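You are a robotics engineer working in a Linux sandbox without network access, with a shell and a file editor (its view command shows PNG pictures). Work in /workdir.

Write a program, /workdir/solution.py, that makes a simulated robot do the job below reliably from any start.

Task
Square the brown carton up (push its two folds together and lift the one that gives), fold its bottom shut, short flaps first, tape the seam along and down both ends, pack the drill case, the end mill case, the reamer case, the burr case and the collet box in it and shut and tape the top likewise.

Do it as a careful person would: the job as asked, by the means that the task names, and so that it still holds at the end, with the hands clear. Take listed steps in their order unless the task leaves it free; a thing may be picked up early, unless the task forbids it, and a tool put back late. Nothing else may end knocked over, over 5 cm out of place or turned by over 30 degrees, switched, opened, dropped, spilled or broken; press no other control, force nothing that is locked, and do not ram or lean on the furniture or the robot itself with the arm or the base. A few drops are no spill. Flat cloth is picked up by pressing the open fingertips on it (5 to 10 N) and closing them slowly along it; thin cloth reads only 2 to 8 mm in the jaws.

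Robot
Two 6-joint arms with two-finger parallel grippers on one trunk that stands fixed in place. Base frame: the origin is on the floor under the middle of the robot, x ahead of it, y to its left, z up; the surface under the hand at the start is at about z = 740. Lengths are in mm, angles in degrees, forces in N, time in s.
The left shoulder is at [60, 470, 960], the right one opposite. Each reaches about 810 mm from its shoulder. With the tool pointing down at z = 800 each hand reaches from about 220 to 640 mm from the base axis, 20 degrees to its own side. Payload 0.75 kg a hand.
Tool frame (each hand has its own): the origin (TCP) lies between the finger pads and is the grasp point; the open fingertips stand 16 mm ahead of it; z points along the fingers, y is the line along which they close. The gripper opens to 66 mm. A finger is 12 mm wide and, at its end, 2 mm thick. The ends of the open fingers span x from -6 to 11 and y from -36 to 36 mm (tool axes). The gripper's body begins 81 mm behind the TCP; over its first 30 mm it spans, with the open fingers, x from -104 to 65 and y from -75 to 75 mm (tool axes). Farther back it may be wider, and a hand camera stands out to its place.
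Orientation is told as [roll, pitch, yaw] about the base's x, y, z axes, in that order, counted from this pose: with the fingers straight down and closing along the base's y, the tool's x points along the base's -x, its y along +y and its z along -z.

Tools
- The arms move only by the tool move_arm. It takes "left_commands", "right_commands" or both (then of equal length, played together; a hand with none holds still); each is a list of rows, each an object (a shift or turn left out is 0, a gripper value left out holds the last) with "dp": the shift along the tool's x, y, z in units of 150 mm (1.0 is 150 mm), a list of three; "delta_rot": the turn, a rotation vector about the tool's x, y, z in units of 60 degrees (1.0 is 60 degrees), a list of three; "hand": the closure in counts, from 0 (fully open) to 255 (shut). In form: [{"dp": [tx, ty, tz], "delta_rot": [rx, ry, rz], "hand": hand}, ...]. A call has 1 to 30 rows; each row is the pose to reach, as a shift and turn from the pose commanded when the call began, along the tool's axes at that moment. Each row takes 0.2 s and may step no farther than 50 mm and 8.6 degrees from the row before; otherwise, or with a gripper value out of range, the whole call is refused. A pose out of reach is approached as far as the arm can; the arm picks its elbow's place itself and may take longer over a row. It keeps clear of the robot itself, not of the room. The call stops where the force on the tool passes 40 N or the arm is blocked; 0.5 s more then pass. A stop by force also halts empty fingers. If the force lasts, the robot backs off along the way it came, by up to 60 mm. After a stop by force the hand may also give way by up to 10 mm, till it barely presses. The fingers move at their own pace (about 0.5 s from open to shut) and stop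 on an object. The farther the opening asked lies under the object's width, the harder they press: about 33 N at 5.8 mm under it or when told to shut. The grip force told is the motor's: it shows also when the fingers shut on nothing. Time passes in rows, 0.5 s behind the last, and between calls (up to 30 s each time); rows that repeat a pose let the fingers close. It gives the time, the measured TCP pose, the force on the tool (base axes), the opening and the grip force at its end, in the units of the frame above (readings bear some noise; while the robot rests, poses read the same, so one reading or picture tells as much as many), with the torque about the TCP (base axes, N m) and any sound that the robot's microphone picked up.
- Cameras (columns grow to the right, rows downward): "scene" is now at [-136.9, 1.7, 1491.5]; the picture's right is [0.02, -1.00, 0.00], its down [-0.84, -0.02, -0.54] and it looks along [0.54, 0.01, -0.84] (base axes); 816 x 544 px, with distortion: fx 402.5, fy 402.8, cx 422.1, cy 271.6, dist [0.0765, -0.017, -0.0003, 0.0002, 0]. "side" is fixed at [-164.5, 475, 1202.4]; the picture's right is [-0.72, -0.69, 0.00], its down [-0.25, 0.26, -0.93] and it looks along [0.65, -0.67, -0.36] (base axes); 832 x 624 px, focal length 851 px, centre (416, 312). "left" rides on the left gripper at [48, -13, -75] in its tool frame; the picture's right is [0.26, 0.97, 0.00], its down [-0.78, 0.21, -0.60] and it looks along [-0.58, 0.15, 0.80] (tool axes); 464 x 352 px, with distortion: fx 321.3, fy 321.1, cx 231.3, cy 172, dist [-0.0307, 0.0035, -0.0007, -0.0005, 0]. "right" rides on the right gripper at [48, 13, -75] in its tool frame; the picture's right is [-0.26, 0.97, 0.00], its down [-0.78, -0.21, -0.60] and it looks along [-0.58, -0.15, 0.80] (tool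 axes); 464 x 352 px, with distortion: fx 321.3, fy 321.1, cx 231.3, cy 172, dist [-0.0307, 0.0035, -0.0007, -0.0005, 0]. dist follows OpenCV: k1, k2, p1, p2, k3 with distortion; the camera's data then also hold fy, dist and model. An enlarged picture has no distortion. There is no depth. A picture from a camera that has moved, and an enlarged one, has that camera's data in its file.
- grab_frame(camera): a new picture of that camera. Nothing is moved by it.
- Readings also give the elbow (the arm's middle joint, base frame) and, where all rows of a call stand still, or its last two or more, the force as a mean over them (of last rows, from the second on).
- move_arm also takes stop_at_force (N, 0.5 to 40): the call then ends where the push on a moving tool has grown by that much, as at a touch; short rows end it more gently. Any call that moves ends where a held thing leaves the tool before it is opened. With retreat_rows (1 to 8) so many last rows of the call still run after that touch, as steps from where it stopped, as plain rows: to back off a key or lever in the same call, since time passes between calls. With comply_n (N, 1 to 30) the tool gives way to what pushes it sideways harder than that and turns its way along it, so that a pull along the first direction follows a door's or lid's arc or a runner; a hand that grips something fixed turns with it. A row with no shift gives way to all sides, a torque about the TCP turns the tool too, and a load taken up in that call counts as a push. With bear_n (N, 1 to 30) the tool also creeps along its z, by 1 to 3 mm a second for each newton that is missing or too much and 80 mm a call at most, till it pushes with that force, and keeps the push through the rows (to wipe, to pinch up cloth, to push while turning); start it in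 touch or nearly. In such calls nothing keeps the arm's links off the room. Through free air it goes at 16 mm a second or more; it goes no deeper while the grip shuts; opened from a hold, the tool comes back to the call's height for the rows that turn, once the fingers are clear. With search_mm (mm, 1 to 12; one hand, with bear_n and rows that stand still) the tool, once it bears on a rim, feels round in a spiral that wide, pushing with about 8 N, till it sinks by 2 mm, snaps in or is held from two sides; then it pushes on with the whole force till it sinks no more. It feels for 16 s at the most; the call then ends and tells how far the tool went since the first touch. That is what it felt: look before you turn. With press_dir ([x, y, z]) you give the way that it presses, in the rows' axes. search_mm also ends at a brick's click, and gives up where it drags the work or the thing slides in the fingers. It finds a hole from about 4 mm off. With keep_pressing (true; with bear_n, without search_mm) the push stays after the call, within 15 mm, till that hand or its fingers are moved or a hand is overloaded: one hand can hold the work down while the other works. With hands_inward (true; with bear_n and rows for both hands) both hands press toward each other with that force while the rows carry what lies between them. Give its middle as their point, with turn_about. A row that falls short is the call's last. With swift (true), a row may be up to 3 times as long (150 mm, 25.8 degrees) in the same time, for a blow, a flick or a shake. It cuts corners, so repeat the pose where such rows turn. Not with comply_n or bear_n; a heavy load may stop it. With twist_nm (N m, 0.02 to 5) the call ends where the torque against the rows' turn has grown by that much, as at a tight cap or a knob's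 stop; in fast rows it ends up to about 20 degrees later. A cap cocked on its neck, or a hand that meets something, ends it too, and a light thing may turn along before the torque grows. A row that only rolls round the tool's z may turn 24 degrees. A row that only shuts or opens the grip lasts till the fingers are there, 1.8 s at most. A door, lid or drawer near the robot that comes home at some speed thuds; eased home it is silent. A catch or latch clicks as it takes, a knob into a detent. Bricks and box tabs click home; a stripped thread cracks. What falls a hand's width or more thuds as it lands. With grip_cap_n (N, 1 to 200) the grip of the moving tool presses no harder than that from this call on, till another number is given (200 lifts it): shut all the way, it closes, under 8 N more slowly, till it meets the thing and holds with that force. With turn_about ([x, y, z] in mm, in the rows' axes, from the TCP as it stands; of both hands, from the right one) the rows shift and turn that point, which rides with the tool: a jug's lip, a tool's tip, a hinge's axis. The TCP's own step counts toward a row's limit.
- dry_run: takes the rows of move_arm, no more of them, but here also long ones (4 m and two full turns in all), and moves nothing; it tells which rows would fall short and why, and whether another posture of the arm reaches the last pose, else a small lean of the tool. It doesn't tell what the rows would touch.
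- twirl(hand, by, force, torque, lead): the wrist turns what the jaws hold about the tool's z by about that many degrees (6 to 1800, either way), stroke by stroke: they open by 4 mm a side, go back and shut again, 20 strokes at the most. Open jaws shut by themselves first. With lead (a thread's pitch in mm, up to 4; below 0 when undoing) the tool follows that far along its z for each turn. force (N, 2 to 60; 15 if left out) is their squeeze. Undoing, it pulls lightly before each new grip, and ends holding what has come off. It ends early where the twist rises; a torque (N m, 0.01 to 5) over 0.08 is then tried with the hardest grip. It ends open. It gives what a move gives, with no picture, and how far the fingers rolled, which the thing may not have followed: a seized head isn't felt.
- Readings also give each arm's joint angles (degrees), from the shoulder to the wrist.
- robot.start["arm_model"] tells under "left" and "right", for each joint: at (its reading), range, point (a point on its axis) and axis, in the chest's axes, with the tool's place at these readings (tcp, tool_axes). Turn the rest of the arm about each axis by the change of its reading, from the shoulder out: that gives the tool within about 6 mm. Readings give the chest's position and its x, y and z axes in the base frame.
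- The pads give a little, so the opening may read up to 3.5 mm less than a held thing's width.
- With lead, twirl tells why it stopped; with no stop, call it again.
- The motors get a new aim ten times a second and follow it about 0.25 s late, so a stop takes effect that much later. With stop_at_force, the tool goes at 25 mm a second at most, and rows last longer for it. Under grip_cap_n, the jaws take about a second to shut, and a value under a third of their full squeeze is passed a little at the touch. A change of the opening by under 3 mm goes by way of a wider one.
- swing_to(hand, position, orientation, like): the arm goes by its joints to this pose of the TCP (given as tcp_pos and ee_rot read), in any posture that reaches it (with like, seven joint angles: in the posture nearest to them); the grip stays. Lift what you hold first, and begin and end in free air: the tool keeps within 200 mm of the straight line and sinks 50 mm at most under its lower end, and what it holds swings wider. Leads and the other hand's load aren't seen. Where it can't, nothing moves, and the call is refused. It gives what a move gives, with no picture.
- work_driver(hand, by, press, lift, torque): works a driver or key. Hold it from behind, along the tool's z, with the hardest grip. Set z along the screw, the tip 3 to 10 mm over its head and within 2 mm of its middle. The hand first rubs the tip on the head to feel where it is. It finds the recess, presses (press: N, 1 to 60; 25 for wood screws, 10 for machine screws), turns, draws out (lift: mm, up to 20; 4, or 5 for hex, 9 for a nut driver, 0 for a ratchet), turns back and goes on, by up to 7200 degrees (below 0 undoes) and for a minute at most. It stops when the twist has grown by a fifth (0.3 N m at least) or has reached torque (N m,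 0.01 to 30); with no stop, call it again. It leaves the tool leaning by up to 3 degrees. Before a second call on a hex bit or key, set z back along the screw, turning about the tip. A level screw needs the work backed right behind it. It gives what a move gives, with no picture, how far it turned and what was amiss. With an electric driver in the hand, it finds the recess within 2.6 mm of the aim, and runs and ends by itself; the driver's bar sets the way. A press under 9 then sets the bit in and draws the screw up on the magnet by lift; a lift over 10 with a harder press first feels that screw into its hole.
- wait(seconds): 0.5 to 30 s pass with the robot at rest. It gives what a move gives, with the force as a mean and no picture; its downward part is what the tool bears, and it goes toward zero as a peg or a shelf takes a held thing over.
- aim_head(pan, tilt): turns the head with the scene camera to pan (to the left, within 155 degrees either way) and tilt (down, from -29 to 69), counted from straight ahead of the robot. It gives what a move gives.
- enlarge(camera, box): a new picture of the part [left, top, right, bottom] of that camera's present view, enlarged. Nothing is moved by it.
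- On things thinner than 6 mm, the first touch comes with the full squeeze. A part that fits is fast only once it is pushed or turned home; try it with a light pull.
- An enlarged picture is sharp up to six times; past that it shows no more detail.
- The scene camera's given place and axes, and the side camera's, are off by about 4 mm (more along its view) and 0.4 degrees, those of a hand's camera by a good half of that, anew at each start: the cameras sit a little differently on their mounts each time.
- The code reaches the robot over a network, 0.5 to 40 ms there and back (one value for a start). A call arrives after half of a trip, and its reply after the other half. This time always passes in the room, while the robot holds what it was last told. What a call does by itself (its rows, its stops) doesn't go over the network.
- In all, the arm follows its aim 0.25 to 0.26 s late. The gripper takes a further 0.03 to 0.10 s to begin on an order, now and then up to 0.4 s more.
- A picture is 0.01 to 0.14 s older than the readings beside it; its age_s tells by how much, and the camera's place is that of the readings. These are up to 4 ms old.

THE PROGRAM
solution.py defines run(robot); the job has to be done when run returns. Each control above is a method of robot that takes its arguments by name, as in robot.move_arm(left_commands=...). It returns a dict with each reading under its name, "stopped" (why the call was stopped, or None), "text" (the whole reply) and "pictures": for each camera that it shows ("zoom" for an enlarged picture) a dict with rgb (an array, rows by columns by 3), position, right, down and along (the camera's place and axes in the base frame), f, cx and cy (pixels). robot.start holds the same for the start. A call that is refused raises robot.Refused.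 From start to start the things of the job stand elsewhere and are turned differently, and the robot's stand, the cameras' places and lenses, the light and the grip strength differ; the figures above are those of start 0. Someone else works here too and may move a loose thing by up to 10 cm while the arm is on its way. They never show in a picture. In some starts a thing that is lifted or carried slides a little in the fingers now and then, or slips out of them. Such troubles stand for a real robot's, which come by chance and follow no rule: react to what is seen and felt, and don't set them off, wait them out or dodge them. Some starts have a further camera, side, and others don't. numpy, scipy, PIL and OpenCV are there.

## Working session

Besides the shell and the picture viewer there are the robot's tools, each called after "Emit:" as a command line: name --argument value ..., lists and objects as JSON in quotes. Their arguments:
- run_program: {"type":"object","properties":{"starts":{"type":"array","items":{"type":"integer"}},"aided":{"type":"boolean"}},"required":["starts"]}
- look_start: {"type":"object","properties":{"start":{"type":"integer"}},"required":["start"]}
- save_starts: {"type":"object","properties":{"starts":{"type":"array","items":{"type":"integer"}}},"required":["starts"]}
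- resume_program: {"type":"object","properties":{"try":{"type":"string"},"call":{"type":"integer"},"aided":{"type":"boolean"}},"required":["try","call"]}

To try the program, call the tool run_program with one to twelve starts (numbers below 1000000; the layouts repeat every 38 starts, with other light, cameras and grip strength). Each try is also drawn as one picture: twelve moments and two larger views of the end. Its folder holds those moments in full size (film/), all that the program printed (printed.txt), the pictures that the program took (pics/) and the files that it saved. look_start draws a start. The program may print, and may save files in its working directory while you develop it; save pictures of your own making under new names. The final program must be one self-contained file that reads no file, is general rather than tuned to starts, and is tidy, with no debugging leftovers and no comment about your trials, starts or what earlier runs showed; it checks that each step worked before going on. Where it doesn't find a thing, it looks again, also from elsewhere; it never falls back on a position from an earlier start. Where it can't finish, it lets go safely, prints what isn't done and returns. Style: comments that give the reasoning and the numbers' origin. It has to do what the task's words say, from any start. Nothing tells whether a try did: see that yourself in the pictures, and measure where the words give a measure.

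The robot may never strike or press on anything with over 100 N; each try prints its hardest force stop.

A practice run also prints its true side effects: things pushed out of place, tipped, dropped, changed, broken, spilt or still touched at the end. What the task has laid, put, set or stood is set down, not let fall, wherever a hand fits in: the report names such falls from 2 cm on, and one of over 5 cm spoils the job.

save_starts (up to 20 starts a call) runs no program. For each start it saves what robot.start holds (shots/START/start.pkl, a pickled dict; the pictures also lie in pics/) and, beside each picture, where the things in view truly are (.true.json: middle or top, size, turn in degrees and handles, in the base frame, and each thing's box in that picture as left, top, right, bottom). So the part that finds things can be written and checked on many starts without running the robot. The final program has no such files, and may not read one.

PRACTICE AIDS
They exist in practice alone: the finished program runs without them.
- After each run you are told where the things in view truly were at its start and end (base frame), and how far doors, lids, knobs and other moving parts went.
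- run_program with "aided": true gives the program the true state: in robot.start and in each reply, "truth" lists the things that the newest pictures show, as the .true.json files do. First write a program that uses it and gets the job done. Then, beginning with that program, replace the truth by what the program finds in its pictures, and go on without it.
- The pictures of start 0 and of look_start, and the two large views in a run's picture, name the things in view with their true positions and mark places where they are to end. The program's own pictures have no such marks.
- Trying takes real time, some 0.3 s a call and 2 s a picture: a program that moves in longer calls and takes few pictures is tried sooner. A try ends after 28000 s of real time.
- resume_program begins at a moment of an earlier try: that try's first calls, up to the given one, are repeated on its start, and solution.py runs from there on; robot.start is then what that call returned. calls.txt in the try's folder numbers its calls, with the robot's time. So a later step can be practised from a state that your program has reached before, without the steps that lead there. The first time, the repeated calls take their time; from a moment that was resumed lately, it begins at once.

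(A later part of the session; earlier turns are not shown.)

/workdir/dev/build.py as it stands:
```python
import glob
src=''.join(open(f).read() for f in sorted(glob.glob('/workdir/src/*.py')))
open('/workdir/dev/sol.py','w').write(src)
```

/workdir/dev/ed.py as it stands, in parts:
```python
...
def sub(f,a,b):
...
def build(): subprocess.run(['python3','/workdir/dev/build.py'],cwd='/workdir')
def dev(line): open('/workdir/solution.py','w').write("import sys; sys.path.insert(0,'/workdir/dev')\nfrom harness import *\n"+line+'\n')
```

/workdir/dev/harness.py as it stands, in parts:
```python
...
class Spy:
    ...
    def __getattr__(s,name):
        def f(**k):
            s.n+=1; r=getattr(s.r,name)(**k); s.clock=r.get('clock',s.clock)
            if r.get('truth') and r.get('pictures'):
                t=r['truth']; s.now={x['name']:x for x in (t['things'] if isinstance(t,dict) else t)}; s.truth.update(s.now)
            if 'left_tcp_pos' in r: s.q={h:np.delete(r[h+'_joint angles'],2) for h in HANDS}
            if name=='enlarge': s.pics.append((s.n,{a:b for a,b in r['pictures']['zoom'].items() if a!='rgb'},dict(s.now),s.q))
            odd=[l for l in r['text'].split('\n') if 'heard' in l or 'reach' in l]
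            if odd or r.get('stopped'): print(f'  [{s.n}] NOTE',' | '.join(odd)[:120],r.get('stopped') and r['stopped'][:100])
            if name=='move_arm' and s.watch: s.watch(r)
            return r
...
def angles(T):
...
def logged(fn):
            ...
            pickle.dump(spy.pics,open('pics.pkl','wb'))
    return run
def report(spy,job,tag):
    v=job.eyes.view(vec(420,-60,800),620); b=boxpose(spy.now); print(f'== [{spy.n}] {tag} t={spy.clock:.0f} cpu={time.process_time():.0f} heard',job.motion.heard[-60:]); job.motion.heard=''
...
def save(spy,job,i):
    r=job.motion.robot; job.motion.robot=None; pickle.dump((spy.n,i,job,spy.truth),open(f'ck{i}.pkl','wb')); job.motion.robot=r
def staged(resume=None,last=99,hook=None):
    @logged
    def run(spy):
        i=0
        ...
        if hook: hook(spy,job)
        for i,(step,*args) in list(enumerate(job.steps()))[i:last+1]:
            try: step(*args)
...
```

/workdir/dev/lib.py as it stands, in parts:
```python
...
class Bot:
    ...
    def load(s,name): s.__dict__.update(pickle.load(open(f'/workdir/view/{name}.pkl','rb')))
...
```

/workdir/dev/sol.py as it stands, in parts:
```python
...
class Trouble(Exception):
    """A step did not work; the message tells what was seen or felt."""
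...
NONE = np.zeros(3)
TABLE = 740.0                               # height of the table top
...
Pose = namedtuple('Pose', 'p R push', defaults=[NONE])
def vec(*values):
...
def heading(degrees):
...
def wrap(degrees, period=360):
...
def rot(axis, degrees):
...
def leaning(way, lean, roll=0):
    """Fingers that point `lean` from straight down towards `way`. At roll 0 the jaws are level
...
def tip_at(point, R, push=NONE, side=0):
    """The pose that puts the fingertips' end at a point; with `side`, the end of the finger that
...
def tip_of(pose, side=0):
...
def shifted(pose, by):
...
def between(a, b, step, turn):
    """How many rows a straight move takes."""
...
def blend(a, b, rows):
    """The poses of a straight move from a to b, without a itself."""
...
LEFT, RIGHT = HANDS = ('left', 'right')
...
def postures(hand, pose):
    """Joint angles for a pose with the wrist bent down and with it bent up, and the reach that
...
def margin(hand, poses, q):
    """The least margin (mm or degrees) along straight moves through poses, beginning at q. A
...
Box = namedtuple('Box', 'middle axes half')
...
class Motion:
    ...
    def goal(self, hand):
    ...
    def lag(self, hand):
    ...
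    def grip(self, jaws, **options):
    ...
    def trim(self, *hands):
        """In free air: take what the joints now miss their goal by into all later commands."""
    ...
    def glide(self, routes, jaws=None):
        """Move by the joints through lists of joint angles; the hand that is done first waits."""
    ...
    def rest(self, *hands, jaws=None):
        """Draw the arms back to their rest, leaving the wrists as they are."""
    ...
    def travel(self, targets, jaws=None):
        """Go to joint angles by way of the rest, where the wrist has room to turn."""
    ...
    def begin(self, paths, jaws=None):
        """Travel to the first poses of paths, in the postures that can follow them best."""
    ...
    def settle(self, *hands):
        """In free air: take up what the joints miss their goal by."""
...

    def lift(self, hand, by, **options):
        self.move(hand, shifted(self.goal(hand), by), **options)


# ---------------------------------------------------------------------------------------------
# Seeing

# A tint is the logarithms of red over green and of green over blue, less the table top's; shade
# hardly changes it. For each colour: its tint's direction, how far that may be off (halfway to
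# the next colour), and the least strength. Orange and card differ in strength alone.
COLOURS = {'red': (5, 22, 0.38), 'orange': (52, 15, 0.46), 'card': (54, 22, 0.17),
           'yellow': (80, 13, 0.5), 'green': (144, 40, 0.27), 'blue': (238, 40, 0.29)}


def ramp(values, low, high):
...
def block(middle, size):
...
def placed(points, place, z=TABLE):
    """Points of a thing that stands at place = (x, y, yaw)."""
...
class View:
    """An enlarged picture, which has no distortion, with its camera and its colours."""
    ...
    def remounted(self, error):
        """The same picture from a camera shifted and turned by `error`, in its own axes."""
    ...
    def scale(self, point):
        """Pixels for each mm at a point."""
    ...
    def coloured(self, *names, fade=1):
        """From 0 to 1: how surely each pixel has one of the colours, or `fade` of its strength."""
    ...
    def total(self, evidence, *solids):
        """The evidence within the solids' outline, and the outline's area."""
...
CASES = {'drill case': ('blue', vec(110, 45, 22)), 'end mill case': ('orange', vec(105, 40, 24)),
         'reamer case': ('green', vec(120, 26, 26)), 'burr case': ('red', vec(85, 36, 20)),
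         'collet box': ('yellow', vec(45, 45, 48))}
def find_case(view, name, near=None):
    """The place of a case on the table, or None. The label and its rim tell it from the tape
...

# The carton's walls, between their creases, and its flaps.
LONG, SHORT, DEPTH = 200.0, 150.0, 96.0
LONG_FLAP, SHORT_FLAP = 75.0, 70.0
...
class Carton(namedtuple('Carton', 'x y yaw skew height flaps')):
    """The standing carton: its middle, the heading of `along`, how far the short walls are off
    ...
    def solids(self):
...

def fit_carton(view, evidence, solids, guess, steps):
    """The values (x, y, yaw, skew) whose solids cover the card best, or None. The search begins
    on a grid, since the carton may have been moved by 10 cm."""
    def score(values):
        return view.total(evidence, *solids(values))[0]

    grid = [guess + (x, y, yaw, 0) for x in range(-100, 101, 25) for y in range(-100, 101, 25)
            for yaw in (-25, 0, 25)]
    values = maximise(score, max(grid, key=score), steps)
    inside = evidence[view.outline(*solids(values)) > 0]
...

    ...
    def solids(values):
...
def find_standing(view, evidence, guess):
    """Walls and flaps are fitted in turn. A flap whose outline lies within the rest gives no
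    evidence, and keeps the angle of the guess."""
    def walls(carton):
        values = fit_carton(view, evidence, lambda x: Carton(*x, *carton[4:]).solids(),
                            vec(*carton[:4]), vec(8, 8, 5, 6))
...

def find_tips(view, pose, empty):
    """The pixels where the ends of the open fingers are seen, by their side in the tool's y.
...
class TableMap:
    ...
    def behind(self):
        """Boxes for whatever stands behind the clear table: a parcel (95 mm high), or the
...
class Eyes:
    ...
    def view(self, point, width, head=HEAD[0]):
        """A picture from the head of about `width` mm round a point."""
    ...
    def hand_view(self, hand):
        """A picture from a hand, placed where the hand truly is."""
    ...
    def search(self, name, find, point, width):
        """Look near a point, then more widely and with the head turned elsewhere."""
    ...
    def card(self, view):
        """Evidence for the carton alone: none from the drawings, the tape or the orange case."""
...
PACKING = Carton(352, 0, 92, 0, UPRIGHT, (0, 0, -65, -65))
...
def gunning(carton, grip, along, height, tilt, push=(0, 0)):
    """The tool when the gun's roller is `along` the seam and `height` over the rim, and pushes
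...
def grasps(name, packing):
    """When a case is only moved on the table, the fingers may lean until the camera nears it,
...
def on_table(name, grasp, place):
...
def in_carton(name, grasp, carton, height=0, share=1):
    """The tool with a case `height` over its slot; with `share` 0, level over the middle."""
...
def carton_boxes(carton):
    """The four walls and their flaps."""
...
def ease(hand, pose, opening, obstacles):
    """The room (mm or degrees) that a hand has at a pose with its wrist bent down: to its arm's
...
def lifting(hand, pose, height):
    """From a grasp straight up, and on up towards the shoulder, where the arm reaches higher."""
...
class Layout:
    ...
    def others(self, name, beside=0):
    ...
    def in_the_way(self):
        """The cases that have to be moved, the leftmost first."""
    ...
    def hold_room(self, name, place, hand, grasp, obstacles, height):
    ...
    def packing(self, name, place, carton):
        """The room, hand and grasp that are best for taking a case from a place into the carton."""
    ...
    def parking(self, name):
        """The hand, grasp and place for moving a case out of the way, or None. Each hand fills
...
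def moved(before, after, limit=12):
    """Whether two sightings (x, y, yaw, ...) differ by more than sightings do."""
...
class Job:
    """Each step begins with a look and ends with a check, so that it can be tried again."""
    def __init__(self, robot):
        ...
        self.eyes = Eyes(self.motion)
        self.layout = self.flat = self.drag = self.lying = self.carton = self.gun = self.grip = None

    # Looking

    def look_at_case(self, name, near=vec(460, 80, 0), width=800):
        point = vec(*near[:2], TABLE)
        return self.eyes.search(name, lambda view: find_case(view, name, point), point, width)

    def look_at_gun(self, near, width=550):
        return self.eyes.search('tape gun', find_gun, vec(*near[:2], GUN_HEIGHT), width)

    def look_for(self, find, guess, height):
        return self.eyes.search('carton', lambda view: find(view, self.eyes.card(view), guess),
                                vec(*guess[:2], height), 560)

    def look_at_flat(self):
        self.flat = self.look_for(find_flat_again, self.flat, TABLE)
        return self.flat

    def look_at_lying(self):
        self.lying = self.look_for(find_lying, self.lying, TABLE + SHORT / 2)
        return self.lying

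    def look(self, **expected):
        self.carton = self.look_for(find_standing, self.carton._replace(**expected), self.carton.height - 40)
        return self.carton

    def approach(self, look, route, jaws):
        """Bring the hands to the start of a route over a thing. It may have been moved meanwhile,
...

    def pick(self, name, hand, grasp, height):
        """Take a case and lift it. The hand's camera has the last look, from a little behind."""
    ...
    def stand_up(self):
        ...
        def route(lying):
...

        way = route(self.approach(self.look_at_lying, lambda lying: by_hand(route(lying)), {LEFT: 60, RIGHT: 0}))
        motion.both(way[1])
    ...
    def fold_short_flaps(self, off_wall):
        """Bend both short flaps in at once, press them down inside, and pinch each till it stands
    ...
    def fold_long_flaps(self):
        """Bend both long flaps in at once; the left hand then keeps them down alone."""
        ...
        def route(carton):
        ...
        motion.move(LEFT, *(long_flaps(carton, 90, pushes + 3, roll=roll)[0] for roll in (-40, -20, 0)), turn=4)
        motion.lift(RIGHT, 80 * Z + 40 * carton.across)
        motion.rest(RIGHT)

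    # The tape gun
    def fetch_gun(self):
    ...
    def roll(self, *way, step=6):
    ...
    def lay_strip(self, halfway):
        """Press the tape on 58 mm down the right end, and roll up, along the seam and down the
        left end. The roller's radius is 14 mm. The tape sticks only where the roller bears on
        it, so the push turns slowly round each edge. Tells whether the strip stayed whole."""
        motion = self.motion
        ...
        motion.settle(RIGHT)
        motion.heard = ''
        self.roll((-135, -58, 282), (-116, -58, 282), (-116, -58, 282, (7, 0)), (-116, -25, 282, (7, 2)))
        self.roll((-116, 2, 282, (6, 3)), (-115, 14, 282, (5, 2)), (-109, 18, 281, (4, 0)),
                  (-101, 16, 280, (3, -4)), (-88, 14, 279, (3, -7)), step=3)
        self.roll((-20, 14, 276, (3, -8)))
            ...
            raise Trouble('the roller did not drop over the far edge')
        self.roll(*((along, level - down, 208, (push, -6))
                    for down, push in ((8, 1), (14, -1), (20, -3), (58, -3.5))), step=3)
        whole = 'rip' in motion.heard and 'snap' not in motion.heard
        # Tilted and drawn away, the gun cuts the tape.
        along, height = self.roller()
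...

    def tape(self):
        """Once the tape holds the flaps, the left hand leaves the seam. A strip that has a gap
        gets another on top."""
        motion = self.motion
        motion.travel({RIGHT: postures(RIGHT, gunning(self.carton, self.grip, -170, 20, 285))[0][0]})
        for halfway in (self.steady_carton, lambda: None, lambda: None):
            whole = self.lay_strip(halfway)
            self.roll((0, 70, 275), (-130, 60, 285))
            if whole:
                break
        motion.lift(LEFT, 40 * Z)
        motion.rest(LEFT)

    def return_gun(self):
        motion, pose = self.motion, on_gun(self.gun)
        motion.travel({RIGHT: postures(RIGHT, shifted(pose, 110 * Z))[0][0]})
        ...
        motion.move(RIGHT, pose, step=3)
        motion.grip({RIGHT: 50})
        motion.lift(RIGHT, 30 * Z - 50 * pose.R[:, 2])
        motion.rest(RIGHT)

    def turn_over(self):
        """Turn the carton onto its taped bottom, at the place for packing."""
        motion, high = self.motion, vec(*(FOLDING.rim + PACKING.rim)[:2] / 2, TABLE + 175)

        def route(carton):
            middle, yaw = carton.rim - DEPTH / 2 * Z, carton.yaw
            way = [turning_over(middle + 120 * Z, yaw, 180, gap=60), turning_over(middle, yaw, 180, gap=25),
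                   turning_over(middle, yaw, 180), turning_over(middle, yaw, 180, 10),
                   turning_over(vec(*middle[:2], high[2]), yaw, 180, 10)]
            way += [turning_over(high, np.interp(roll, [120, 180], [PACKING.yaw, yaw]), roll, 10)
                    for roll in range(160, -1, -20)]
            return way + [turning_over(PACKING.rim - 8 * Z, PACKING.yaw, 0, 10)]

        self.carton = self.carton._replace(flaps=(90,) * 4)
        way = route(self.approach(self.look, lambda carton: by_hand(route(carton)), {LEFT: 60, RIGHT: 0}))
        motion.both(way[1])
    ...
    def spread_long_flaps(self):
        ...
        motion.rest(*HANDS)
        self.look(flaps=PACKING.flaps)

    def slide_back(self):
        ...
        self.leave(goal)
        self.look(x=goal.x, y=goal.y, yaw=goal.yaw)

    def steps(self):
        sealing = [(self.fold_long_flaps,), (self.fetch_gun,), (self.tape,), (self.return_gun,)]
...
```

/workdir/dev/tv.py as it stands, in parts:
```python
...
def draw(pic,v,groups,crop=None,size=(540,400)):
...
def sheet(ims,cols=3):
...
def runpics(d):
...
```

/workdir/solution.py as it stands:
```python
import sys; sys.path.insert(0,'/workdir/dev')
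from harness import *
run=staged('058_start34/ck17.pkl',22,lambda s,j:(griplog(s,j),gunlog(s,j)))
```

View /workdir/view/s.png

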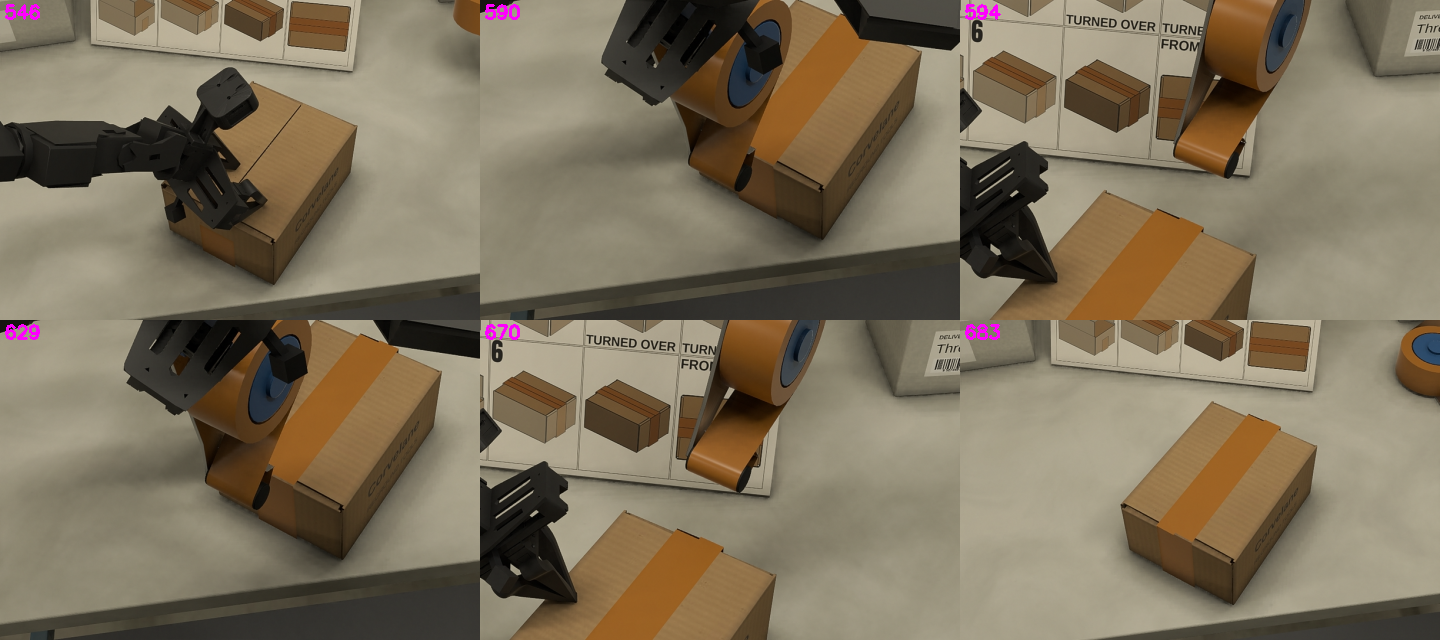

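```bash
cd /workdir/dev; cat > t21.py <<'E'
from tv import *
job=pickle.load(open('../runs/058_start34/ck16.pkl','rb'))[2]
P={n:p for n,p,*_ in runpics('058_start34')}
ims=[]
for k,n in ((11,358),(12,375),(13,392),(14,410),(15,431),(16,452)):
    v=View(P[n],job.eyes.white).remounted(job.eyes.mounting); c=job.carton if k>11 else PACKING
    mouth=placed(block(NONE,(LONG,SHORT,0)),c,c.height)
    print(n,{name[:4]:round(v.total(np.float32(v.coloured(col)),mouth)[0]/v.scale(c.rim)**2) for name,(col,_) in CASES.items()})
    ims.append(draw(P[n],v,[mouth],(c.rim,380),(480,340)))
sheet(ims)
job=pickle.load(open('../runs/061_start34/ck22.pkl','rb'))[2]
P={n:p for n,p,*_ in runpics('061_start34')}
for n in (535,683):
    v=View(P[n],job.eyes.white).remounted(job.eyes.mounting); t0=time.time(); c=find_standing(v,job.eyes.card(v),job.carton._replace(flaps=(90,)*4)); print(c,time.time()-t0)
    def st(p,w): 
        return v.total(v.strength,p+np.array([i*w*c.across+j*3*(Z if p[2]<c.height else c.along) for i in (-1,1) for j in (-1,1)]))
    for p in [c.rim+a*c.along+2*Z for a in range(-92,93,23)]+[c.rim+104*c.along-d*Z for d in (10,20,30,40)]:
        print('%.2f'%np.divide(*st(p,12)),['%.2f'%np.divide(*st(p+s*52*c.across,10)) for s in (-1,1)])
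E
python3 t21.py
```

```text
358 {'dril': 0, 'end ': 3162, 'ream': 0, 'burr': 0, 'coll': 4}
375 {'dril': 1275, 'end ': 1402, 'ream': 0, 'burr': 0, 'coll': 1}
392 {'dril': 1272, 'end ': 2385, 'ream': 0, 'burr': 0, 'coll': 2}
410 {'dril': 1271, 'end ': 2042, 'ream': 632, 'burr': 0, 'coll': 19}
431 {'dril': 1265, 'end ': 2169, 'ream': 294, 'burr': 682, 'coll': 9}
452 {'dril': 1253, 'end ': 2581, 'ream': 0, 'burr': 660, 'coll': 1534}
Carton(x=np.float64(392.4921077279184), y=np.float64(-82.33326308189689), yaw=np.float64(139.81411741712543), skew=np.float64(-1.7699271426466674), height=838.0, flaps=(90, 90, 90, 90)) 2.0959484577178955
0.32 ['0.32', '0.33']
0.33 ['0.11', '0.33']
0.32 ['0.09', '0.34']
0.33 ['0.18', '0.34']
0.33 ['0.33', '0.34']
0.33 ['0.13', '0.34']
0.24 ['0.04', '0.34']
0.04 ['0.05', '0.33']
0.09 ['0.05', '0.32']
0.04 ['0.22', '0.39']
0.08 ['0.18', '0.39']
0.31 ['0.12', '0.39']
0.64 ['0.12', '0.39']
Carton(x=np.float64(392.07884484736553), y=np.float64(-82.83182760632019), yaw=np.float64(140.53781767422365), skew=np.float64(-2.170436037780462), height=838.0, flaps=(90, 90, 90, 90)) 2.040229082107544
0.89 ['0.32', '0.32']
0.88 ['0.33', '0.33']
0.88 ['0.33', '0.34']
0.88 ['0.33', '0.34']
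0.88 ['0.33', '0.34']
0.87 ['0.33', '0.34']
0.86 ['0.33', '0.33']
0.83 ['0.34', '0.33']
0.82 ['0.32', '0.32']
0.49 ['0.37', '0.39']
0.49 ['0.38', '0.39']
0.49 ['0.38', '0.39']
0.49 ['0.38', '0.39']
```

View /workdir/view/s.png

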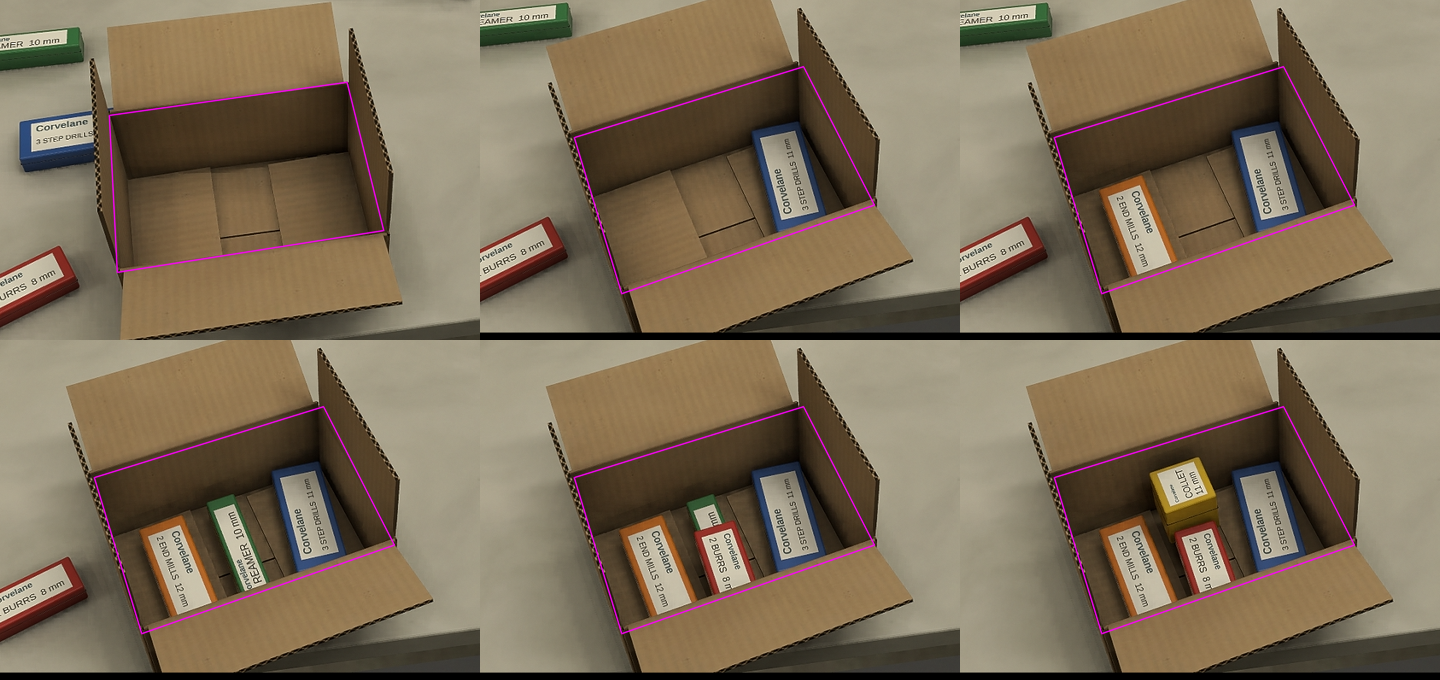

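```bash
cd /workdir/dev; cat > t21.py <<'E'
from tv import *
job=pickle.load(open('../runs/058_start34/ck16.pkl','rb'))[2]
P={n:p for n,p,*_ in runpics('058_start34')}
for fade in (1.4,1.7,2):
  for k,n in ((11,358),(12,375),(13,392),(14,410),(15,431),(16,452)):
    v=View(P[n],job.eyes.white).remounted(job.eyes.mounting); c=job.carton if k>11 else PACKING
    mouth=placed(block(NONE,(LONG,SHORT,0)),c,c.height)
    print(fade,n,{name[:4]:round(v.total(np.float32(v.coloured(col,fade=fade)*(v.level>.25 if col=='orange' else 1)),mouth)[0]/v.scale(c.rim)**2) for name,(col,_) in CASES.items()})
E
python3 t21.py
```

```text
1.4 358 {'dril': 0, 'end ': 14, 'ream': 0, 'burr': 0, 'coll': 1}
1.4 375 {'dril': 1152, 'end ': 6, 'ream': 0, 'burr': 0, 'coll': 0}
1.4 392 {'dril': 1150, 'end ': 821, 'ream': 0, 'burr': 0, 'coll': 0}
1.4 410 {'dril': 1151, 'end ': 825, 'ream': 572, 'burr': 0, 'coll': 0}
1.4 431 {'dril': 1146, 'end ': 829, 'ream': 275, 'burr': 605, 'coll': 0}
1.4 452 {'dril': 1133, 'end ': 904, 'ream': 0, 'burr': 591, 'coll': 1430}
1.7 358 {'dril': 0, 'end ': 0, 'ream': 0, 'burr': 0, 'coll': 0}
1.7 375 {'dril': 1032, 'end ': 0, 'ream': 0, 'burr': 0, 'coll': 0}
1.7 392 {'dril': 1027, 'end ': 552, 'ream': 0, 'burr': 0, 'coll': 0}
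1.7 410 {'dril': 1031, 'end ': 554, 'ream': 497, 'burr': 0, 'coll': 0}
1.7 431 {'dril': 1025, 'end ': 544, 'ream': 245, 'burr': 548, 'coll': 0}
1.7 452 {'dril': 1006, 'end ': 589, 'ream': 0, 'burr': 540, 'coll': 1286}
2 358 {'dril': 0, 'end ': 0, 'ream': 0, 'burr': 0, 'coll': 0}
2 375 {'dril': 749, 'end ': 0, 'ream': 0, 'burr': 0, 'coll': 0}
2 392 {'dril': 741, 'end ': 316, 'ream': 0, 'burr': 0, 'coll': 0}
2 410 {'dril': 747, 'end ': 317, 'ream': 352, 'burr': 0, 'coll': 0}
2 431 {'dril': 727, 'end ': 307, 'ream': 176, 'burr': 468, 'coll': 0}
2 452 {'dril': 690, 'end ': 339, 'ream': 0, 'burr': 441, 'coll': 1055}
```

```bash
cd /workdir/dev; python3 - <<'E'
from ed import *
# ---- vision
sub('c_vision.py','''def fit_carton(view, evidence, solids, guess, steps):
    """The values (x, y, yaw, skew) whose solids cover the card best, or None. The search begins
    on a grid, since the carton may have been moved by 10 cm."""
    def score(values):
        return view.total(evidence, *solids(values))[0]

    grid = [guess + (x, y, yaw, 0) for x in range(-100, 101, 25) for y in range(-100, 101, 25)
            for yaw in (-25, 0, 25)]
''','''def fit_carton(view, evidence, solids, guess, steps, span=100):
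    """The values (x, y, yaw, skew) whose solids cover the card best, or None. The search begins
    on a grid, since the carton may have been moved by 10 cm."""
    def score(values):
        return view.total(evidence, *solids(values))[0]

    shifts = range(-span, span + 1, 25)
    grid = [guess + (x, y, yaw, 0) for x in shifts for y in shifts for yaw in (-25, 0, 25)]
''')
between('c_vision.py',"    def walls(carton):\n","def find_tips(",'''    def walls(carton, span):
        values = fit_carton(view, evidence, lambda x: Carton(*x, *carton[4:]).solids(),
                            vec(*carton[:4]), vec(8, 8, 5, 6), span)
        return None if values is None else Carton(*values, *carton[4:])

    def with_flap(carton, side, angle):
        return carton._replace(flaps=carton.flaps[:side] + (angle,) + carton.flaps[side + 1:])

    carton, doubt = walls(guess, 100) or guess, 3 * view.scale(guess.rim) ** 2      # mm2 a degree
    for _ in range(3):
        before = carton.flaps
        for side in range(4):
            carton = max((with_flap(carton, side, angle) for angle in range(-110, 111, 5)),
                         key=lambda option: view.total(evidence, *option.solids())[0]
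                         - doubt * abs(option.flaps[side] - guess.flaps[side]))
        found = walls(carton, 25)
        if found is None or np.abs(np.subtract(carton.flaps, before)).max() <= 10:
            break
        carton = found
    return found


def shows_inside(view, carton, name):
    """Whether a case's colour shows in the carton's mouth. Shade deepens the card's tint, so the
    colour has to be strong. The thinnest case shows 500 mm2 of it."""
    mouth = placed(block(NONE, (LONG, SHORT, 0)), carton, carton.height)
    colour = np.float32(view.coloured(CASES[name][0], fade=1.55))
    return view.total(colour, mouth)[0] > 120 * view.scale(carton.rim) ** 2


def shows_tape(view, carton):
    """Whether tape shows all along the seam and down the end that faces the camera. Its tint is
    2.6 times as strong as the card's beside it, and in the end's shade still 1.3 times."""
    def strength(point, way):
        patch = [point + 11 * i * carton.across + 3 * j * way for i in (-1, 1) for j in (-1, 1)]
        return np.divide(*view.total(view.strength, np.array(patch)))

    spots = [(carton.rim + along * carton.along + 2 * Z, carton.along) for along in range(-90, 91, 10)]
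    spots += [(carton.rim + (LONG / 2 + 4) * carton.along - down * Z, Z) for down in (12, 22, 32)]
    return all(strength(point, way) > 1.1 * strength(point + 50 * carton.across, way) for point, way in spots)


''')
# ---- arms
sub('b_arms.py','''    def lift(self, hand, by, **options):
        self.move(hand, shifted(self.goal(hand), by), **options)''','''    def lift(self, hand, by, **options):
        self.move(hand, shifted(self.goal(hand), by), **options)

    def back_out(self, hand):
        """From wherever a hand is: back along its fingers and up, as far as it reaches."""
        pose = self.goal(hand)
        back = shifted(pose, -20 * pose.R[:, 2])
        rise = max(0, TABLE + 210 - tip_of(back)[2])
        for share in (1, 0.6, 0.3):
            path = [Pose(pose.p, pose.R), *lifting(hand, back, max(45, share * rise))]
            if margin(hand, path, self.arms[hand].q) > 0:
                self.move(hand, *path, step=15)
                break
        self.rest(hand)''')
# ---- job
sub('g_job.py','''        self.layout = self.flat = self.drag = self.lying = self.carton = self.gun = self.grip = None
''','''        self.layout = self.flat = self.drag = self.lying = self.carton = self.gun = None
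        self.grip = None                    # how the right hand holds the gun
        self.held = None                    # the case in a hand, the hand, and the path it came by
''')
between('g_job.py',"    def look_at_case(","    def look_at_gun(",'''    def look_at_case(self, name, near=vec(460, 80, 0), width=800):
        point = vec(*near[:2], TABLE)
        return self.eyes.search(name, lambda view: find_case(view, name, point), point, width)

    def look_from_above(self, name):
        """The carton may hide a case from the head, but not from a hand over it."""
        point, obstacles = vec(*self.layout.cases[name][:2], TABLE), self.obstacles(name)
        options = [(hand, tip_at(point + 200 * Z - back * heading(way), leaning(heading(way), lean)))
                   for back, lean in ((50, -15), (120, 0)) for hand in HANDS for way in range(0, 360, 30)]
        hand, pose = max(options, key=lambda option: min(ease(*option, 66, obstacles), 30))
        self.motion.begin({hand: [pose]}, {hand: 66})
        seen = find_case(self.eyes.hand_view(hand), name, point)
        self.motion.rest(hand)
        return seen

    def locate(self, name):
        """Look for a case where it was, from above, and all over the table."""
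        place = self.layout.cases[name]
        point = vec(*place[:2], TABLE)
        seen = find_case(self.eyes.view(point, 450), name, point)
        seen = self.look_from_above(name) if seen is None else seen
        self.layout.cases[name] = self.look_at_case(name, place) if seen is None else seen

''')
between('g_job.py',"    def pick(self","    # The carton\n",'''    def obstacles(self, name):
        return self.layout.fixed + self.layout.others(name) + (carton_boxes(self.carton) if self.carton else [])

    def pick(self, name, hand, grasp, height):
        """Take a case and lift it. The hand's camera has the last look, from a little behind."""
        motion, cases, opening = self.motion, self.layout.cases, CASES[name][1][1] + 16
        place, obstacles = cases[name], self.obstacles(name)
        pose = on_table(name, grasp, place)
        top = lifting(hand, pose, height)[-1]
        hovers = [shifted(lifting(hand, pose, up)[-1], -back * heading(place[2] + grasp.turn))
                  for up, back in ((80, 45), (100, 25), (80, 10), (60, 0))]
        hover = max(hovers, key=lambda option: min(
            12, *(ease(hand, passed, opening, obstacles) for passed in blend(top, option, 4))))
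        motion.travel({hand: postures(hand, top)[0][0]}, {hand: opening})
        motion.move(hand, hover)
        motion.trim(hand)
        seen = find_case(self.eyes.hand_view(hand), name, vec(*place[:2], TABLE))
        if seen is None:
            motion.move(hand, top)
            motion.rest(hand)
            self.locate(name)
            seen = cases[name]
            motion.travel({hand: postures(hand, top)[0][0]})
        period = 360 / len(grasps(name, packing=True))
        cases[name] = seen = vec(*seen[:2], place[2] + wrap(seen[2] - place[2], period))
        if moved(place, seen):
            raise Trouble(f'the {name} has been moved')
        path = lifting(hand, on_table(name, grasp, seen), height)
        motion.move(hand, path[1])
        motion.settle(hand)
        motion.move(hand, path[0], step=10)
        motion.grip({hand: 0}, grip_cap_n=200)
        self.check_held(name, hand)
        self.held = name, hand, path
        motion.move(hand, *path[1:], step=20)
        self.check_held(name, hand)

    def check_held(self, name, hand):
        if not -6 < self.motion.opening(hand) - CASES[name][1][1] < 4:
            raise Trouble(f'the {name} is not squarely in the jaws ({self.motion.opening(hand)} mm)')

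    def set_down(self, path, opening):
        """Carry the case to the first pose of a path, and on till it bears on what is under it."""
        motion, (name, hand, _) = self.motion, self.held
        motion.glide({hand: [postures(hand, path[0])[0][0]]})
        motion.trim(hand)
        motion.move(hand, *path[1:-1], step=15)
        motion.settle(hand)
        motion.move(hand, path[-1]._replace(push=-1.5 * Z), step=6)
        if motion.lag(hand)[2] < -15:
            raise Trouble(f'the {name} is caught on something above its place')
        motion.grip({hand: motion.opening(hand) + opening + 1})
        self.held = None
        motion.move(hand, *path[-2::-1], step=20)
        motion.rest(hand)

    def park(self):
        """Move one case that lies in the way; tells whether there was one."""
        layout, flat = self.layout, Box(vec(*self.flat[:2], TABLE), rot(Z, self.flat[2]), vec(175, 123, 12))
        names, fixed = layout.in_the_way(), layout.fixed
        layout.fixed = fixed + [flat]
        name, move = next(((name, move) for name in names if (move := layout.parking(name))), (None, None))
        layout.fixed = fixed
        if names and not move:
            raise Trouble(f'there is no room to move the {names[0]} out of the way')
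        if move:
            hand, grasp, place = move
            self.pick(name, hand, grasp, 100)
            self.set_down(lifting(hand, on_table(name, grasp, place), 100)[::-1], 16)
            layout.cases[name] = self.look_at_case(name, place, 400)
        return bool(move)

    def clear_table(self):
        for name in CASES:
            self.locate(name)
        for _ in range(3 * len(CASES)):
            if not self.park():
                return
        raise Trouble('the cases could not be moved out of the way')

    def is_packed(self, name):
        return shows_inside(self.eyes.view(self.carton.rim, 400), self.carton, name)

    def pack(self, name):
        carton, layout = self.look(), self.layout
        if not self.is_packed(name):        # it may have slipped from the fingers over the carton
            self.locate(name)
            room, hand, grasp = layout.packing(name, layout.cases[name], carton)
            if room < -8:
                raise Trouble(f'the {name} cannot be taken from where it lies')
            self.pick(name, hand, grasp, 190)
            carton = self.look_past_hand()
            self.set_down([in_carton(name, grasp, carton, *how)
                           for how in ((175, 0), (60, 0.8), (30, 1), (0, 1))], 8)
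            if not self.is_packed(name):
                raise Trouble(f'the {name} does not show in the carton')
        del layout.cases[name]

''')
sub('g_job.py',"            carton = self.look_past_hand()\n","            carton = self.look() if moved(carton, self.look()) else carton\n")
sub('g_job.py',"""        motion.lift(RIGHT, 80 * Z + 40 * carton.across)
        motion.rest(RIGHT)
""","""        if tip_of(motion.pose(LEFT))[2] > carton.height + 14:
            raise Trouble('the long flaps did not go down')
        self.carton = carton._replace(flaps=(90,) * 4)
        motion.lift(RIGHT, 80 * Z + 40 * carton.across)
        motion.rest(RIGHT)
""")
sub('g_job.py',"""        motion.heard = ''
        self.roll((-135, -58, 282), (-116, -58, 282), (-116, -58, 282, (7, 0)), (-116, -25, 282, (7, 2)))
        self.roll((-116, 2, 282, (6, 3)),""","""        motion.heard = ''
        self.roll((-135, -58, 282), (-116, -58, 282), (-116, -58, 282, (7, 0)), (-116, -30, 282, (7, 2)))
        whole, motion.heard = motion.heard.endswith('rip'), ''
        self.roll((-116, 2, 282, (6, 3)),""")
between('g_job.py',"        self.roll(*((along, level - down, 208, (push, -6))","        # Tilted and drawn away",'''        self.roll(*((along, level - down, 208, (push, -6)) for down, push in ((8, 1), (14, -1), (20, -3))), step=3)
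        whole = whole and 'snap' not in motion.heard
        self.roll((along, level - 58, 208, (-3.5, -6)), step=3)
''')
sub('g_job.py','''        it, so the push turns slowly round each edge. Tells whether the strip stayed whole."""''','''        it, so the push turns slowly round each edge. Tape rips as it runs off the roll, and snaps
        at a gap, but also where it meets the other strip halfway down an end. Tells whether the
        strip stayed whole."""''')
between('g_job.py',"    def tape(self):","    def return_gun(",'''    def tape(self):
        """Once the tape holds the flaps, the left hand leaves the seam. A strip that has a gap
        gets another on top."""
        motion = self.motion
        motion.travel({RIGHT: postures(RIGHT, gunning(self.carton, self.grip, -170, 20, 285))[0][0]})
        for halfway in (self.steady_carton, lambda: None, lambda: None):
            whole = self.lay_strip(halfway)
            self.roll((0, 70, 275), (-130, 60, 285))
            if whole:
                motion.lift(LEFT, 40 * Z)
                motion.rest(LEFT)
                return
        raise Trouble('the tape did not run in one piece')

''')
sub('g_job.py',"""        motion.grip({RIGHT: 50})
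        motion.lift(RIGHT, 30 * Z - 50 * pose.R[:, 2])
        motion.rest(RIGHT)
""","""        motion.grip({RIGHT: 50})
        self.grip = None
        motion.lift(RIGHT, 30 * Z - 50 * pose.R[:, 2])
        motion.rest(RIGHT)
        self.look_at_gun(self.gun)

    def seal(self, off_wall):
        if max(self.carton.flaps[2:]) < 25:         # else the long flaps cover the short ones
            self.fold_short_flaps(off_wall)
        self.fold_long_flaps()
        self.fetch_gun()
        self.tape()
        self.return_gun()
        carton = self.look()
        if min(carton.flaps[2:]) < 80 or not shows_tape(self.eyes.view(carton.rim, 400), carton):
            raise Trouble('the seam is not taped shut from end to end')
""")
sub('g_job.py',"""        self.carton = self.carton._replace(flaps=(90,) * 4)
        way = route(""","""        way = route(""")
sub('g_job.py',"""        self.look(flaps=PACKING.flaps)
""","""        if max(self.look(flaps=PACKING.flaps).flaps[2:]) > -35:
            raise Trouble('the long flaps have not stayed spread')
""")
sub('g_job.py',"""        self.look(x=goal.x, y=goal.y, yaw=goal.yaw)
""","""        if moved(goal, self.look(x=goal.x, y=goal.y, yaw=goal.yaw), 25):
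            raise Trouble('the carton did not come along')
""")
between('g_job.py',"    def steps(self):",None,'''    # The whole

    def withdraw(self):
        """After a trouble: lay what is held back where it came from, and take the hands away."""
        motion = self.motion
        if motion.opening(RIGHT) < 10:
            self.grip, motion.arms[RIGHT].load = None, (0.0, NONE)
        if self.held and motion.opening(self.held[1]) < 10:
            self.held = None
        for hand in (RIGHT, LEFT):
            loaded = hand == RIGHT and self.grip or self.held and hand == self.held[1]
            if not loaded and 4 < motion.opening(hand) < 50:
                motion.grip({hand: motion.opening(hand) + 15}, grip_cap_n=200, loose=True)
            motion.back_out(hand)
        if self.grip:
            self.return_gun()
        if self.held:
            _, hand, path = self.held
            motion.travel({hand: postures(hand, path[-1])[0][0]})
            self.set_down(path[::-1], 16)

    def attempt(self, words, step, *arguments):
        """Try a step up to four times; tells whether it worked."""
        for _ in range(4):
            try:
                step(*arguments)
                return True
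            except Trouble as trouble:
                print(f'Trying to {words}: {trouble}.')
            for _ in range(3):
                try:
                    self.withdraw()
                    break
                except Trouble as trouble:
                    print(f'Withdrawing: {trouble}.')
            else:
                break
        return False

    def steps(self):
        # In the packed carton the cases stop a short flap at 23 degrees from its wall.
        return [('look over the table', self.survey), ('make room', self.clear_table),
                ('lay the flat carton ready', self.place_flat), ('square the carton up', self.square_up),
                ('stand it bottom up', self.stand_up), ('fold and tape its bottom', self.seal, 19),
                ('turn it over', self.turn_over), ('spread its flaps', self.spread_long_flaps),
                *((f'pack the {name}', self.pack, name) for name in CASES),
                ('slide it back', self.slide_back), ('fold and tape its top', self.seal, 29)]


def run(robot):
    job = Job(robot)
    steps = job.steps()
    while steps and job.attempt(*steps[0]):
        del steps[0]
    print('Not done: ' + '; '.join(step[0] for step in steps) + '.' if steps else 'The carton is packed and sealed.')
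''')
build()
s=open('harness.py').read()
a=s.index("        for i,(step,*args) in list("); b=s.index("    return run\ndef peek")
s=s[:a]+'''        w=job.withdraw
        for i,(words,*step) in list(enumerate(job.steps()))[i:last+1]:
            if not job.attempt(words,*step): report(spy,job,'FAILED'); return
            report(spy,job,f'{i} {words}'); save(spy,job,i)
'''.replace("        w=job.withdraw\n","        notes(spy,job,tries)\n")+s[b:]
s=s.replace("def staged(resume=None,last=99,hook=None):","def staged(resume=None,last=99,hook=None,tries=2):")
s+='''
class Enough(Exception): pass
def notes(spy,job,tries):
    """log sub-steps and troubles; give up after `tries` troubles in one step"""
    def wrapm(name):
        g=getattr(Job,name)
        if hasattr(g,'plain'): g=g.plain
        def f(self,*a):
            r=g(self,*a)
            if name=='lay_strip': print(f'  [{spy.n}] strip whole',r)
            elif name=='pick': print(f'  [{spy.n}] picked',a[0],a[1],tuple(np.round(a[2])),self.layout.cases[a[0]],'true',spy.truth.get(a[0],{}).get('centre'),'w',self.motion.opening(a[1]))
            elif name=='look_at_grip': print(f'  [{spy.n}] grip',self.grip.p,'%.0f'%np.degrees(np.arctan2(self.grip.R[0,2],-self.grip.R[2,2])))
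            else: self.eyes.view(self.carton.rim,500); print(f'  [{spy.n}] {name}',angles(spy.now)[2:])
            return r
        f.plain=g; setattr(Job,name,f)
    for n in ('fold_short_flaps','fold_long_flaps','lay_strip','pick','look_at_grip'): wrapm(n)
    w=getattr(Job.withdraw,'plain',Job.withdraw); at=getattr(Job.attempt,'plain',Job.attempt); count=[0]
    def withdraw(self):
        report(spy,self,'TROUBLE') if self.eyes.white is not None else None
        count[0]+=1
        if count[0]>tries: raise Enough
        w(self)
    def attempt(self,words,step,*a):
        count[0]=0
        def traced(*a):
            try: step(*a)
            except Trouble:
                print('  at',' > '.join(f'{f.name}:{f.lineno}' for f in traceback.extract_tb(sys.exc_info()[2])[1:6])); raise
        try: return at(self,words,traced,*a)
        except Enough: return False
    withdraw.plain=w; attempt.plain=at; Job.withdraw=withdraw; Job.attempt=attempt
'''
s=s.replace("""if odd or r.get('stopped'): print(f'  [{s.n}] NOTE',' | '.join(odd)[:120],r.get('stopped') and r['stopped'][:100])""","""if r.get('stopped') or any(set(l.replace(',','').split())-{'heard:','rip'} for l in odd): print(f'  [{s.n}] NOTE',' | '.join(odd)[:120],r.get('stopped') and r['stopped'][:100])""")
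open('harness.py','w').write(s)
dev("run=staged()")
E
python3 -c "import sol"; python3 -m pyflakes sol.py 2>&1 | head
```

```text
python3.13: No module named pyflakes
```

```bash
cd /workdir/dev; python3 - <<'E'
from ed import *
sub('g_job.py',"            carton = self.look() if moved(carton, self.look()) else carton\n","            carton = self.carton if moved(carton, self.look()) else carton\n")
sub('g_job.py',"""        if moved(place, seen):
            raise Trouble(f'the {name} has been moved')""","""        if (np.hypot(*(seen - place)[:2]) > 25
                or self.layout.hold_room(name, seen, hand, grasp, obstacles, height) < -12):
            raise Trouble(f'the {name} has been moved')""")
build()
E
python3 -c "import sol"
```

```text
(no output)
```

Emit:
run_program --starts '[0,20]' --aided true

```text
start 0: the program ran to its end; ended at 189 s after 88 calls; force stops 0; side effects: none; picture: runs/062_start0/film.png
truly, at the start (base frame, mm): brown carton middle [445.0, -277.0, 742.0], turned -82.0 degrees; drill case middle [347.0, -48.0, 751.0], turned 27.0 degrees; brown carton inside top [404.0, -283.0, 818.0], turned -82.0 degrees; end mill case middle [417.0, 79.0, 752.0], turned -27.0 degrees; reamer case middle [510.0, -49.0, 753.0], turned 66.0 degrees; burr case middle [599.0, 130.0, 750.0], turned 26.0 degrees; collet box middle [475.0, 209.0, 764.0], turned -87.0 degrees; brown carton left wall middle [442.0, -252.0, 748.0], turned to 2.0 degrees (shut 90.0, open 0.0); brown carton left bottom flap middle [360.0, -264.0, 748.0], turned to 0.0 degrees (shut 90.0, open 0.0); brown carton front bottom flap middle [360.0, -289.0, 742.0], turned to 0.0 degrees (shut 90.0, open 0.0); brown carton left top flap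 middle [523.0, -241.0, 748.0], turned to 0.0 degrees (shut 90.0, open 0.0); brown carton front top flap middle [531.0, -265.0, 742.0], turned to 0.0 degrees (shut 90.0, open 0.0); brown carton back wall middle [466.0, -426.0, 751.0], turned to 178.0 degrees (shut 90.0, open 0.0); brown carton back bottom flap middle [381.0, -438.0, 751.0], turned to 0.0 degrees (shut 90.0, open 0.0); brown carton back top flap middle [552.0, -414.0, 751.0], turned to 0.0 degrees (shut 90.0, open 0.0); brown carton right bottom flap middle [388.0, -462.0, 744.0], turned to -0.0 degrees (shut 90.0, open 0.0)
truly, at the end (base frame, mm): brown carton middle [445.0, -277.0, 742.0], turned -82.0 degrees; drill case middle [347.0, -48.0, 751.0], turned 27.0 degrees; brown carton inside top [404.0, -283.0, 818.0], turned -82.0 degrees; end mill case middle [417.0, 79.0, 752.0], turned -27.0 degrees; reamer case middle [510.0, -49.0, 753.0], turned 66.0 degrees; burr case middle [599.0, 130.0, 750.0], turned 26.0 degrees; collet box middle [475.0, 209.0, 764.0], turned -87.0 degrees; taped white parcel middle [820.0, 100.0, 790.0], turned -86.0 degrees; brown carton back bottom flap middle [381.0, -438.0, 751.0], turned to 0.0 degrees (shut 90.0, open 0.0); brown carton left top flap middle [523.0, -241.0, 748.0], turned to 0.0 degrees (shut 90.0, open 0.0); brown carton right bottom flap middle [388.0, -462.0, 744.0], turned to -0.0 degrees (shut 90.0, open 0.0); brown carton back wall middle [466.0, -426.0, 751.0], turned to 178.0 degrees (shut 90.0, open 0.0); brown carton left wall middle [442.0, -252.0, 748.0], turned to 2.0 degrees (shut 90.0, open 0.0); brown carton front top flap middle [531.0, -265.0, 742.0], turned to 0.0 degrees (shut 90.0, open 0.0); brown carton front bottom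 flap middle [360.0, -289.0, 742.0], turned to 0.0 degrees (shut 90.0, open 0.0); brown carton left bottom flap middle [360.0, -264.0, 748.0], turned to 0.0 degrees (shut 90.0, open 0.0)
truly, parts that move: brown carton left wall turns from 90 (shut) to 0 (open) degrees: 2 at the start, 2 to 2 on the way, 2 at the end; brown carton left bottom flap turns from 90 (shut) to 0 (open) degrees: 0 at the start, 0 to 0 on the way, 0 at the end; brown carton front bottom flap turns from 90 (shut) to 0 (open) degrees: 0 at the start, 0 to 0 on the way, 0 at the end; brown carton left top flap turns from 90 (shut) to 0 (open) degrees: 0 at the start, 0 to 0 on the way, 0 at the end; brown carton front top flap turns from 90 (shut) to 0 (open) degrees: 0 at the start, 0 to 0 on the way, 0 at the end; brown carton back wall turns from 90 (shut) to 0 (open) degrees: 178 at the start, 178 to 178 on the way, 178 at the end; brown carton back bottom flap turns from 90 (shut) to 0 (open) degrees: 0 at the start, 0 to 0 on the way, 0 at the end; brown carton back top flap turns from 90 (shut) to 0 (open) degrees: 0 at the start, 0 to 0 on the way, 0 at the end

start 20: the program ran to its end; ended at 360 s after 162 calls; force stops 0; side effects: none; picture: runs/062_start20/film.png
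truly, at the start (base frame, mm): brown carton middle [437.0, -156.0, 742.0], turned -130.0 degrees; drill case middle [482.0, 215.0, 751.0], turned 62.0 degrees; brown carton inside top [405.0, -129.0, 818.0], turned -130.0 degrees; end mill case middle [334.0, 293.0, 752.0], turned 94.0 degrees; reamer case middle [476.0, 65.0, 753.0], turned -154.0 degrees; burr case middle [322.0, 144.0, 750.0], turned -131.0 degrees; collet box middle [603.0, 226.0, 764.0], turned 64.0 degrees; brown carton left bottom flap middle [390.0, -84.0, 748.0], turned to 0.0 degrees (shut 90.0, open 0.0); brown carton front bottom flap middle [371.0, -100.0, 742.0], turned to 0.0 degrees (shut 90.0, open 0.0); brown carton left wall middle [453.0, -137.0, 748.0], turned to 2.0 degrees (shut 90.0, open 0.0); brown carton back bottom flap middle [274.0, -215.0, 751.0], turned to 0.0 degrees (shut 90.0, open 0.0); brown carton right bottom flap middle [261.0, -237.0, 744.0], turned to -0.0 degrees (shut 90.0, open 0.0); brown carton back wall middle [340.0, -271.0, 751.0], turned to 178.0 degrees (shut 90.0, open 0.0); brown carton left top flap middle [516.0, -190.0, 748.0], turned to 0.0 degrees (shut 90.0, open 0.0); brown carton front top flap middle [503.0, -211.0, 742.0], turned to 0.0 degrees (shut 90.0, open 0.0); brown carton back top flap middle [406.0, -326.0, 751.0], turned to 0.0 degrees (shut 90.0, open 0.0)
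truly, at the end (base frame, mm): brown carton middle [408.0, -120.0, 742.0], turned -86.0 degrees; drill case middle [482.0, 215.0, 751.0], turned 62.0 degrees; brown carton inside top [366.0, -123.0, 819.0], turned -86.0 degrees; end mill case middle [334.0, 293.0, 752.0], turned 94.0 degrees; reamer case middle [510.0, 347.0, 753.0], turned 91.0 degrees; burr case middle [569.0, 346.0, 750.0], turned 90.0 degrees; collet box middle [603.0, 226.0, 764.0], turned 64.0 degrees; blue tape gun middle [456.0, -485.0, 769.0], turned 18.0 degrees; brown carton back wall middle [417.0, -270.0, 751.0], turned to 178.0 degrees (shut 90.0, open 0.0); brown carton back top flap middle [503.0, -265.0, 751.0], turned to 0.6 degrees (shut 90.0, open 0.0)
truly, parts that move: brown carton left bottom flap turns from 90 (shut) to 0 (open) degrees: 0 at the start, 0 to 0.3 on the way, 0.3 at the end; brown carton front bottom flap turns from 90 (shut) to 0 (open) degrees: 0 at the start, -0.1 to 0.1 on the way, 0 at the end; brown carton left wall turns from 90 (shut) to 0 (open) degrees: 2 at the start, 2 to 2 on the way, 2 at the end; brown carton back bottom flap turns from 90 (shut) to 0 (open) degrees: 0 at the start, 0 to 0.6 on the way, 0.5 at the end; brown carton right bottom flap turns from 90 (shut) to 0 (open) degrees: -0 at the start, -0.1 to -0 on the way, -0.1 at the end; brown carton back wall turns from 90 (shut) to 0 (open) degrees: 178 at the start, 178 to 178 on the way, 178 at the end; brown carton left top flap turns from 90 (shut) to 0 (open) degrees: 0 at the start, 0 to 0.3 on the way, 0.3 at the end; brown carton front top flap turns from 90 (shut) to 0 (open) degrees: 0 at the start, -0.1 to 0.2 on the way, -0 at the end
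```

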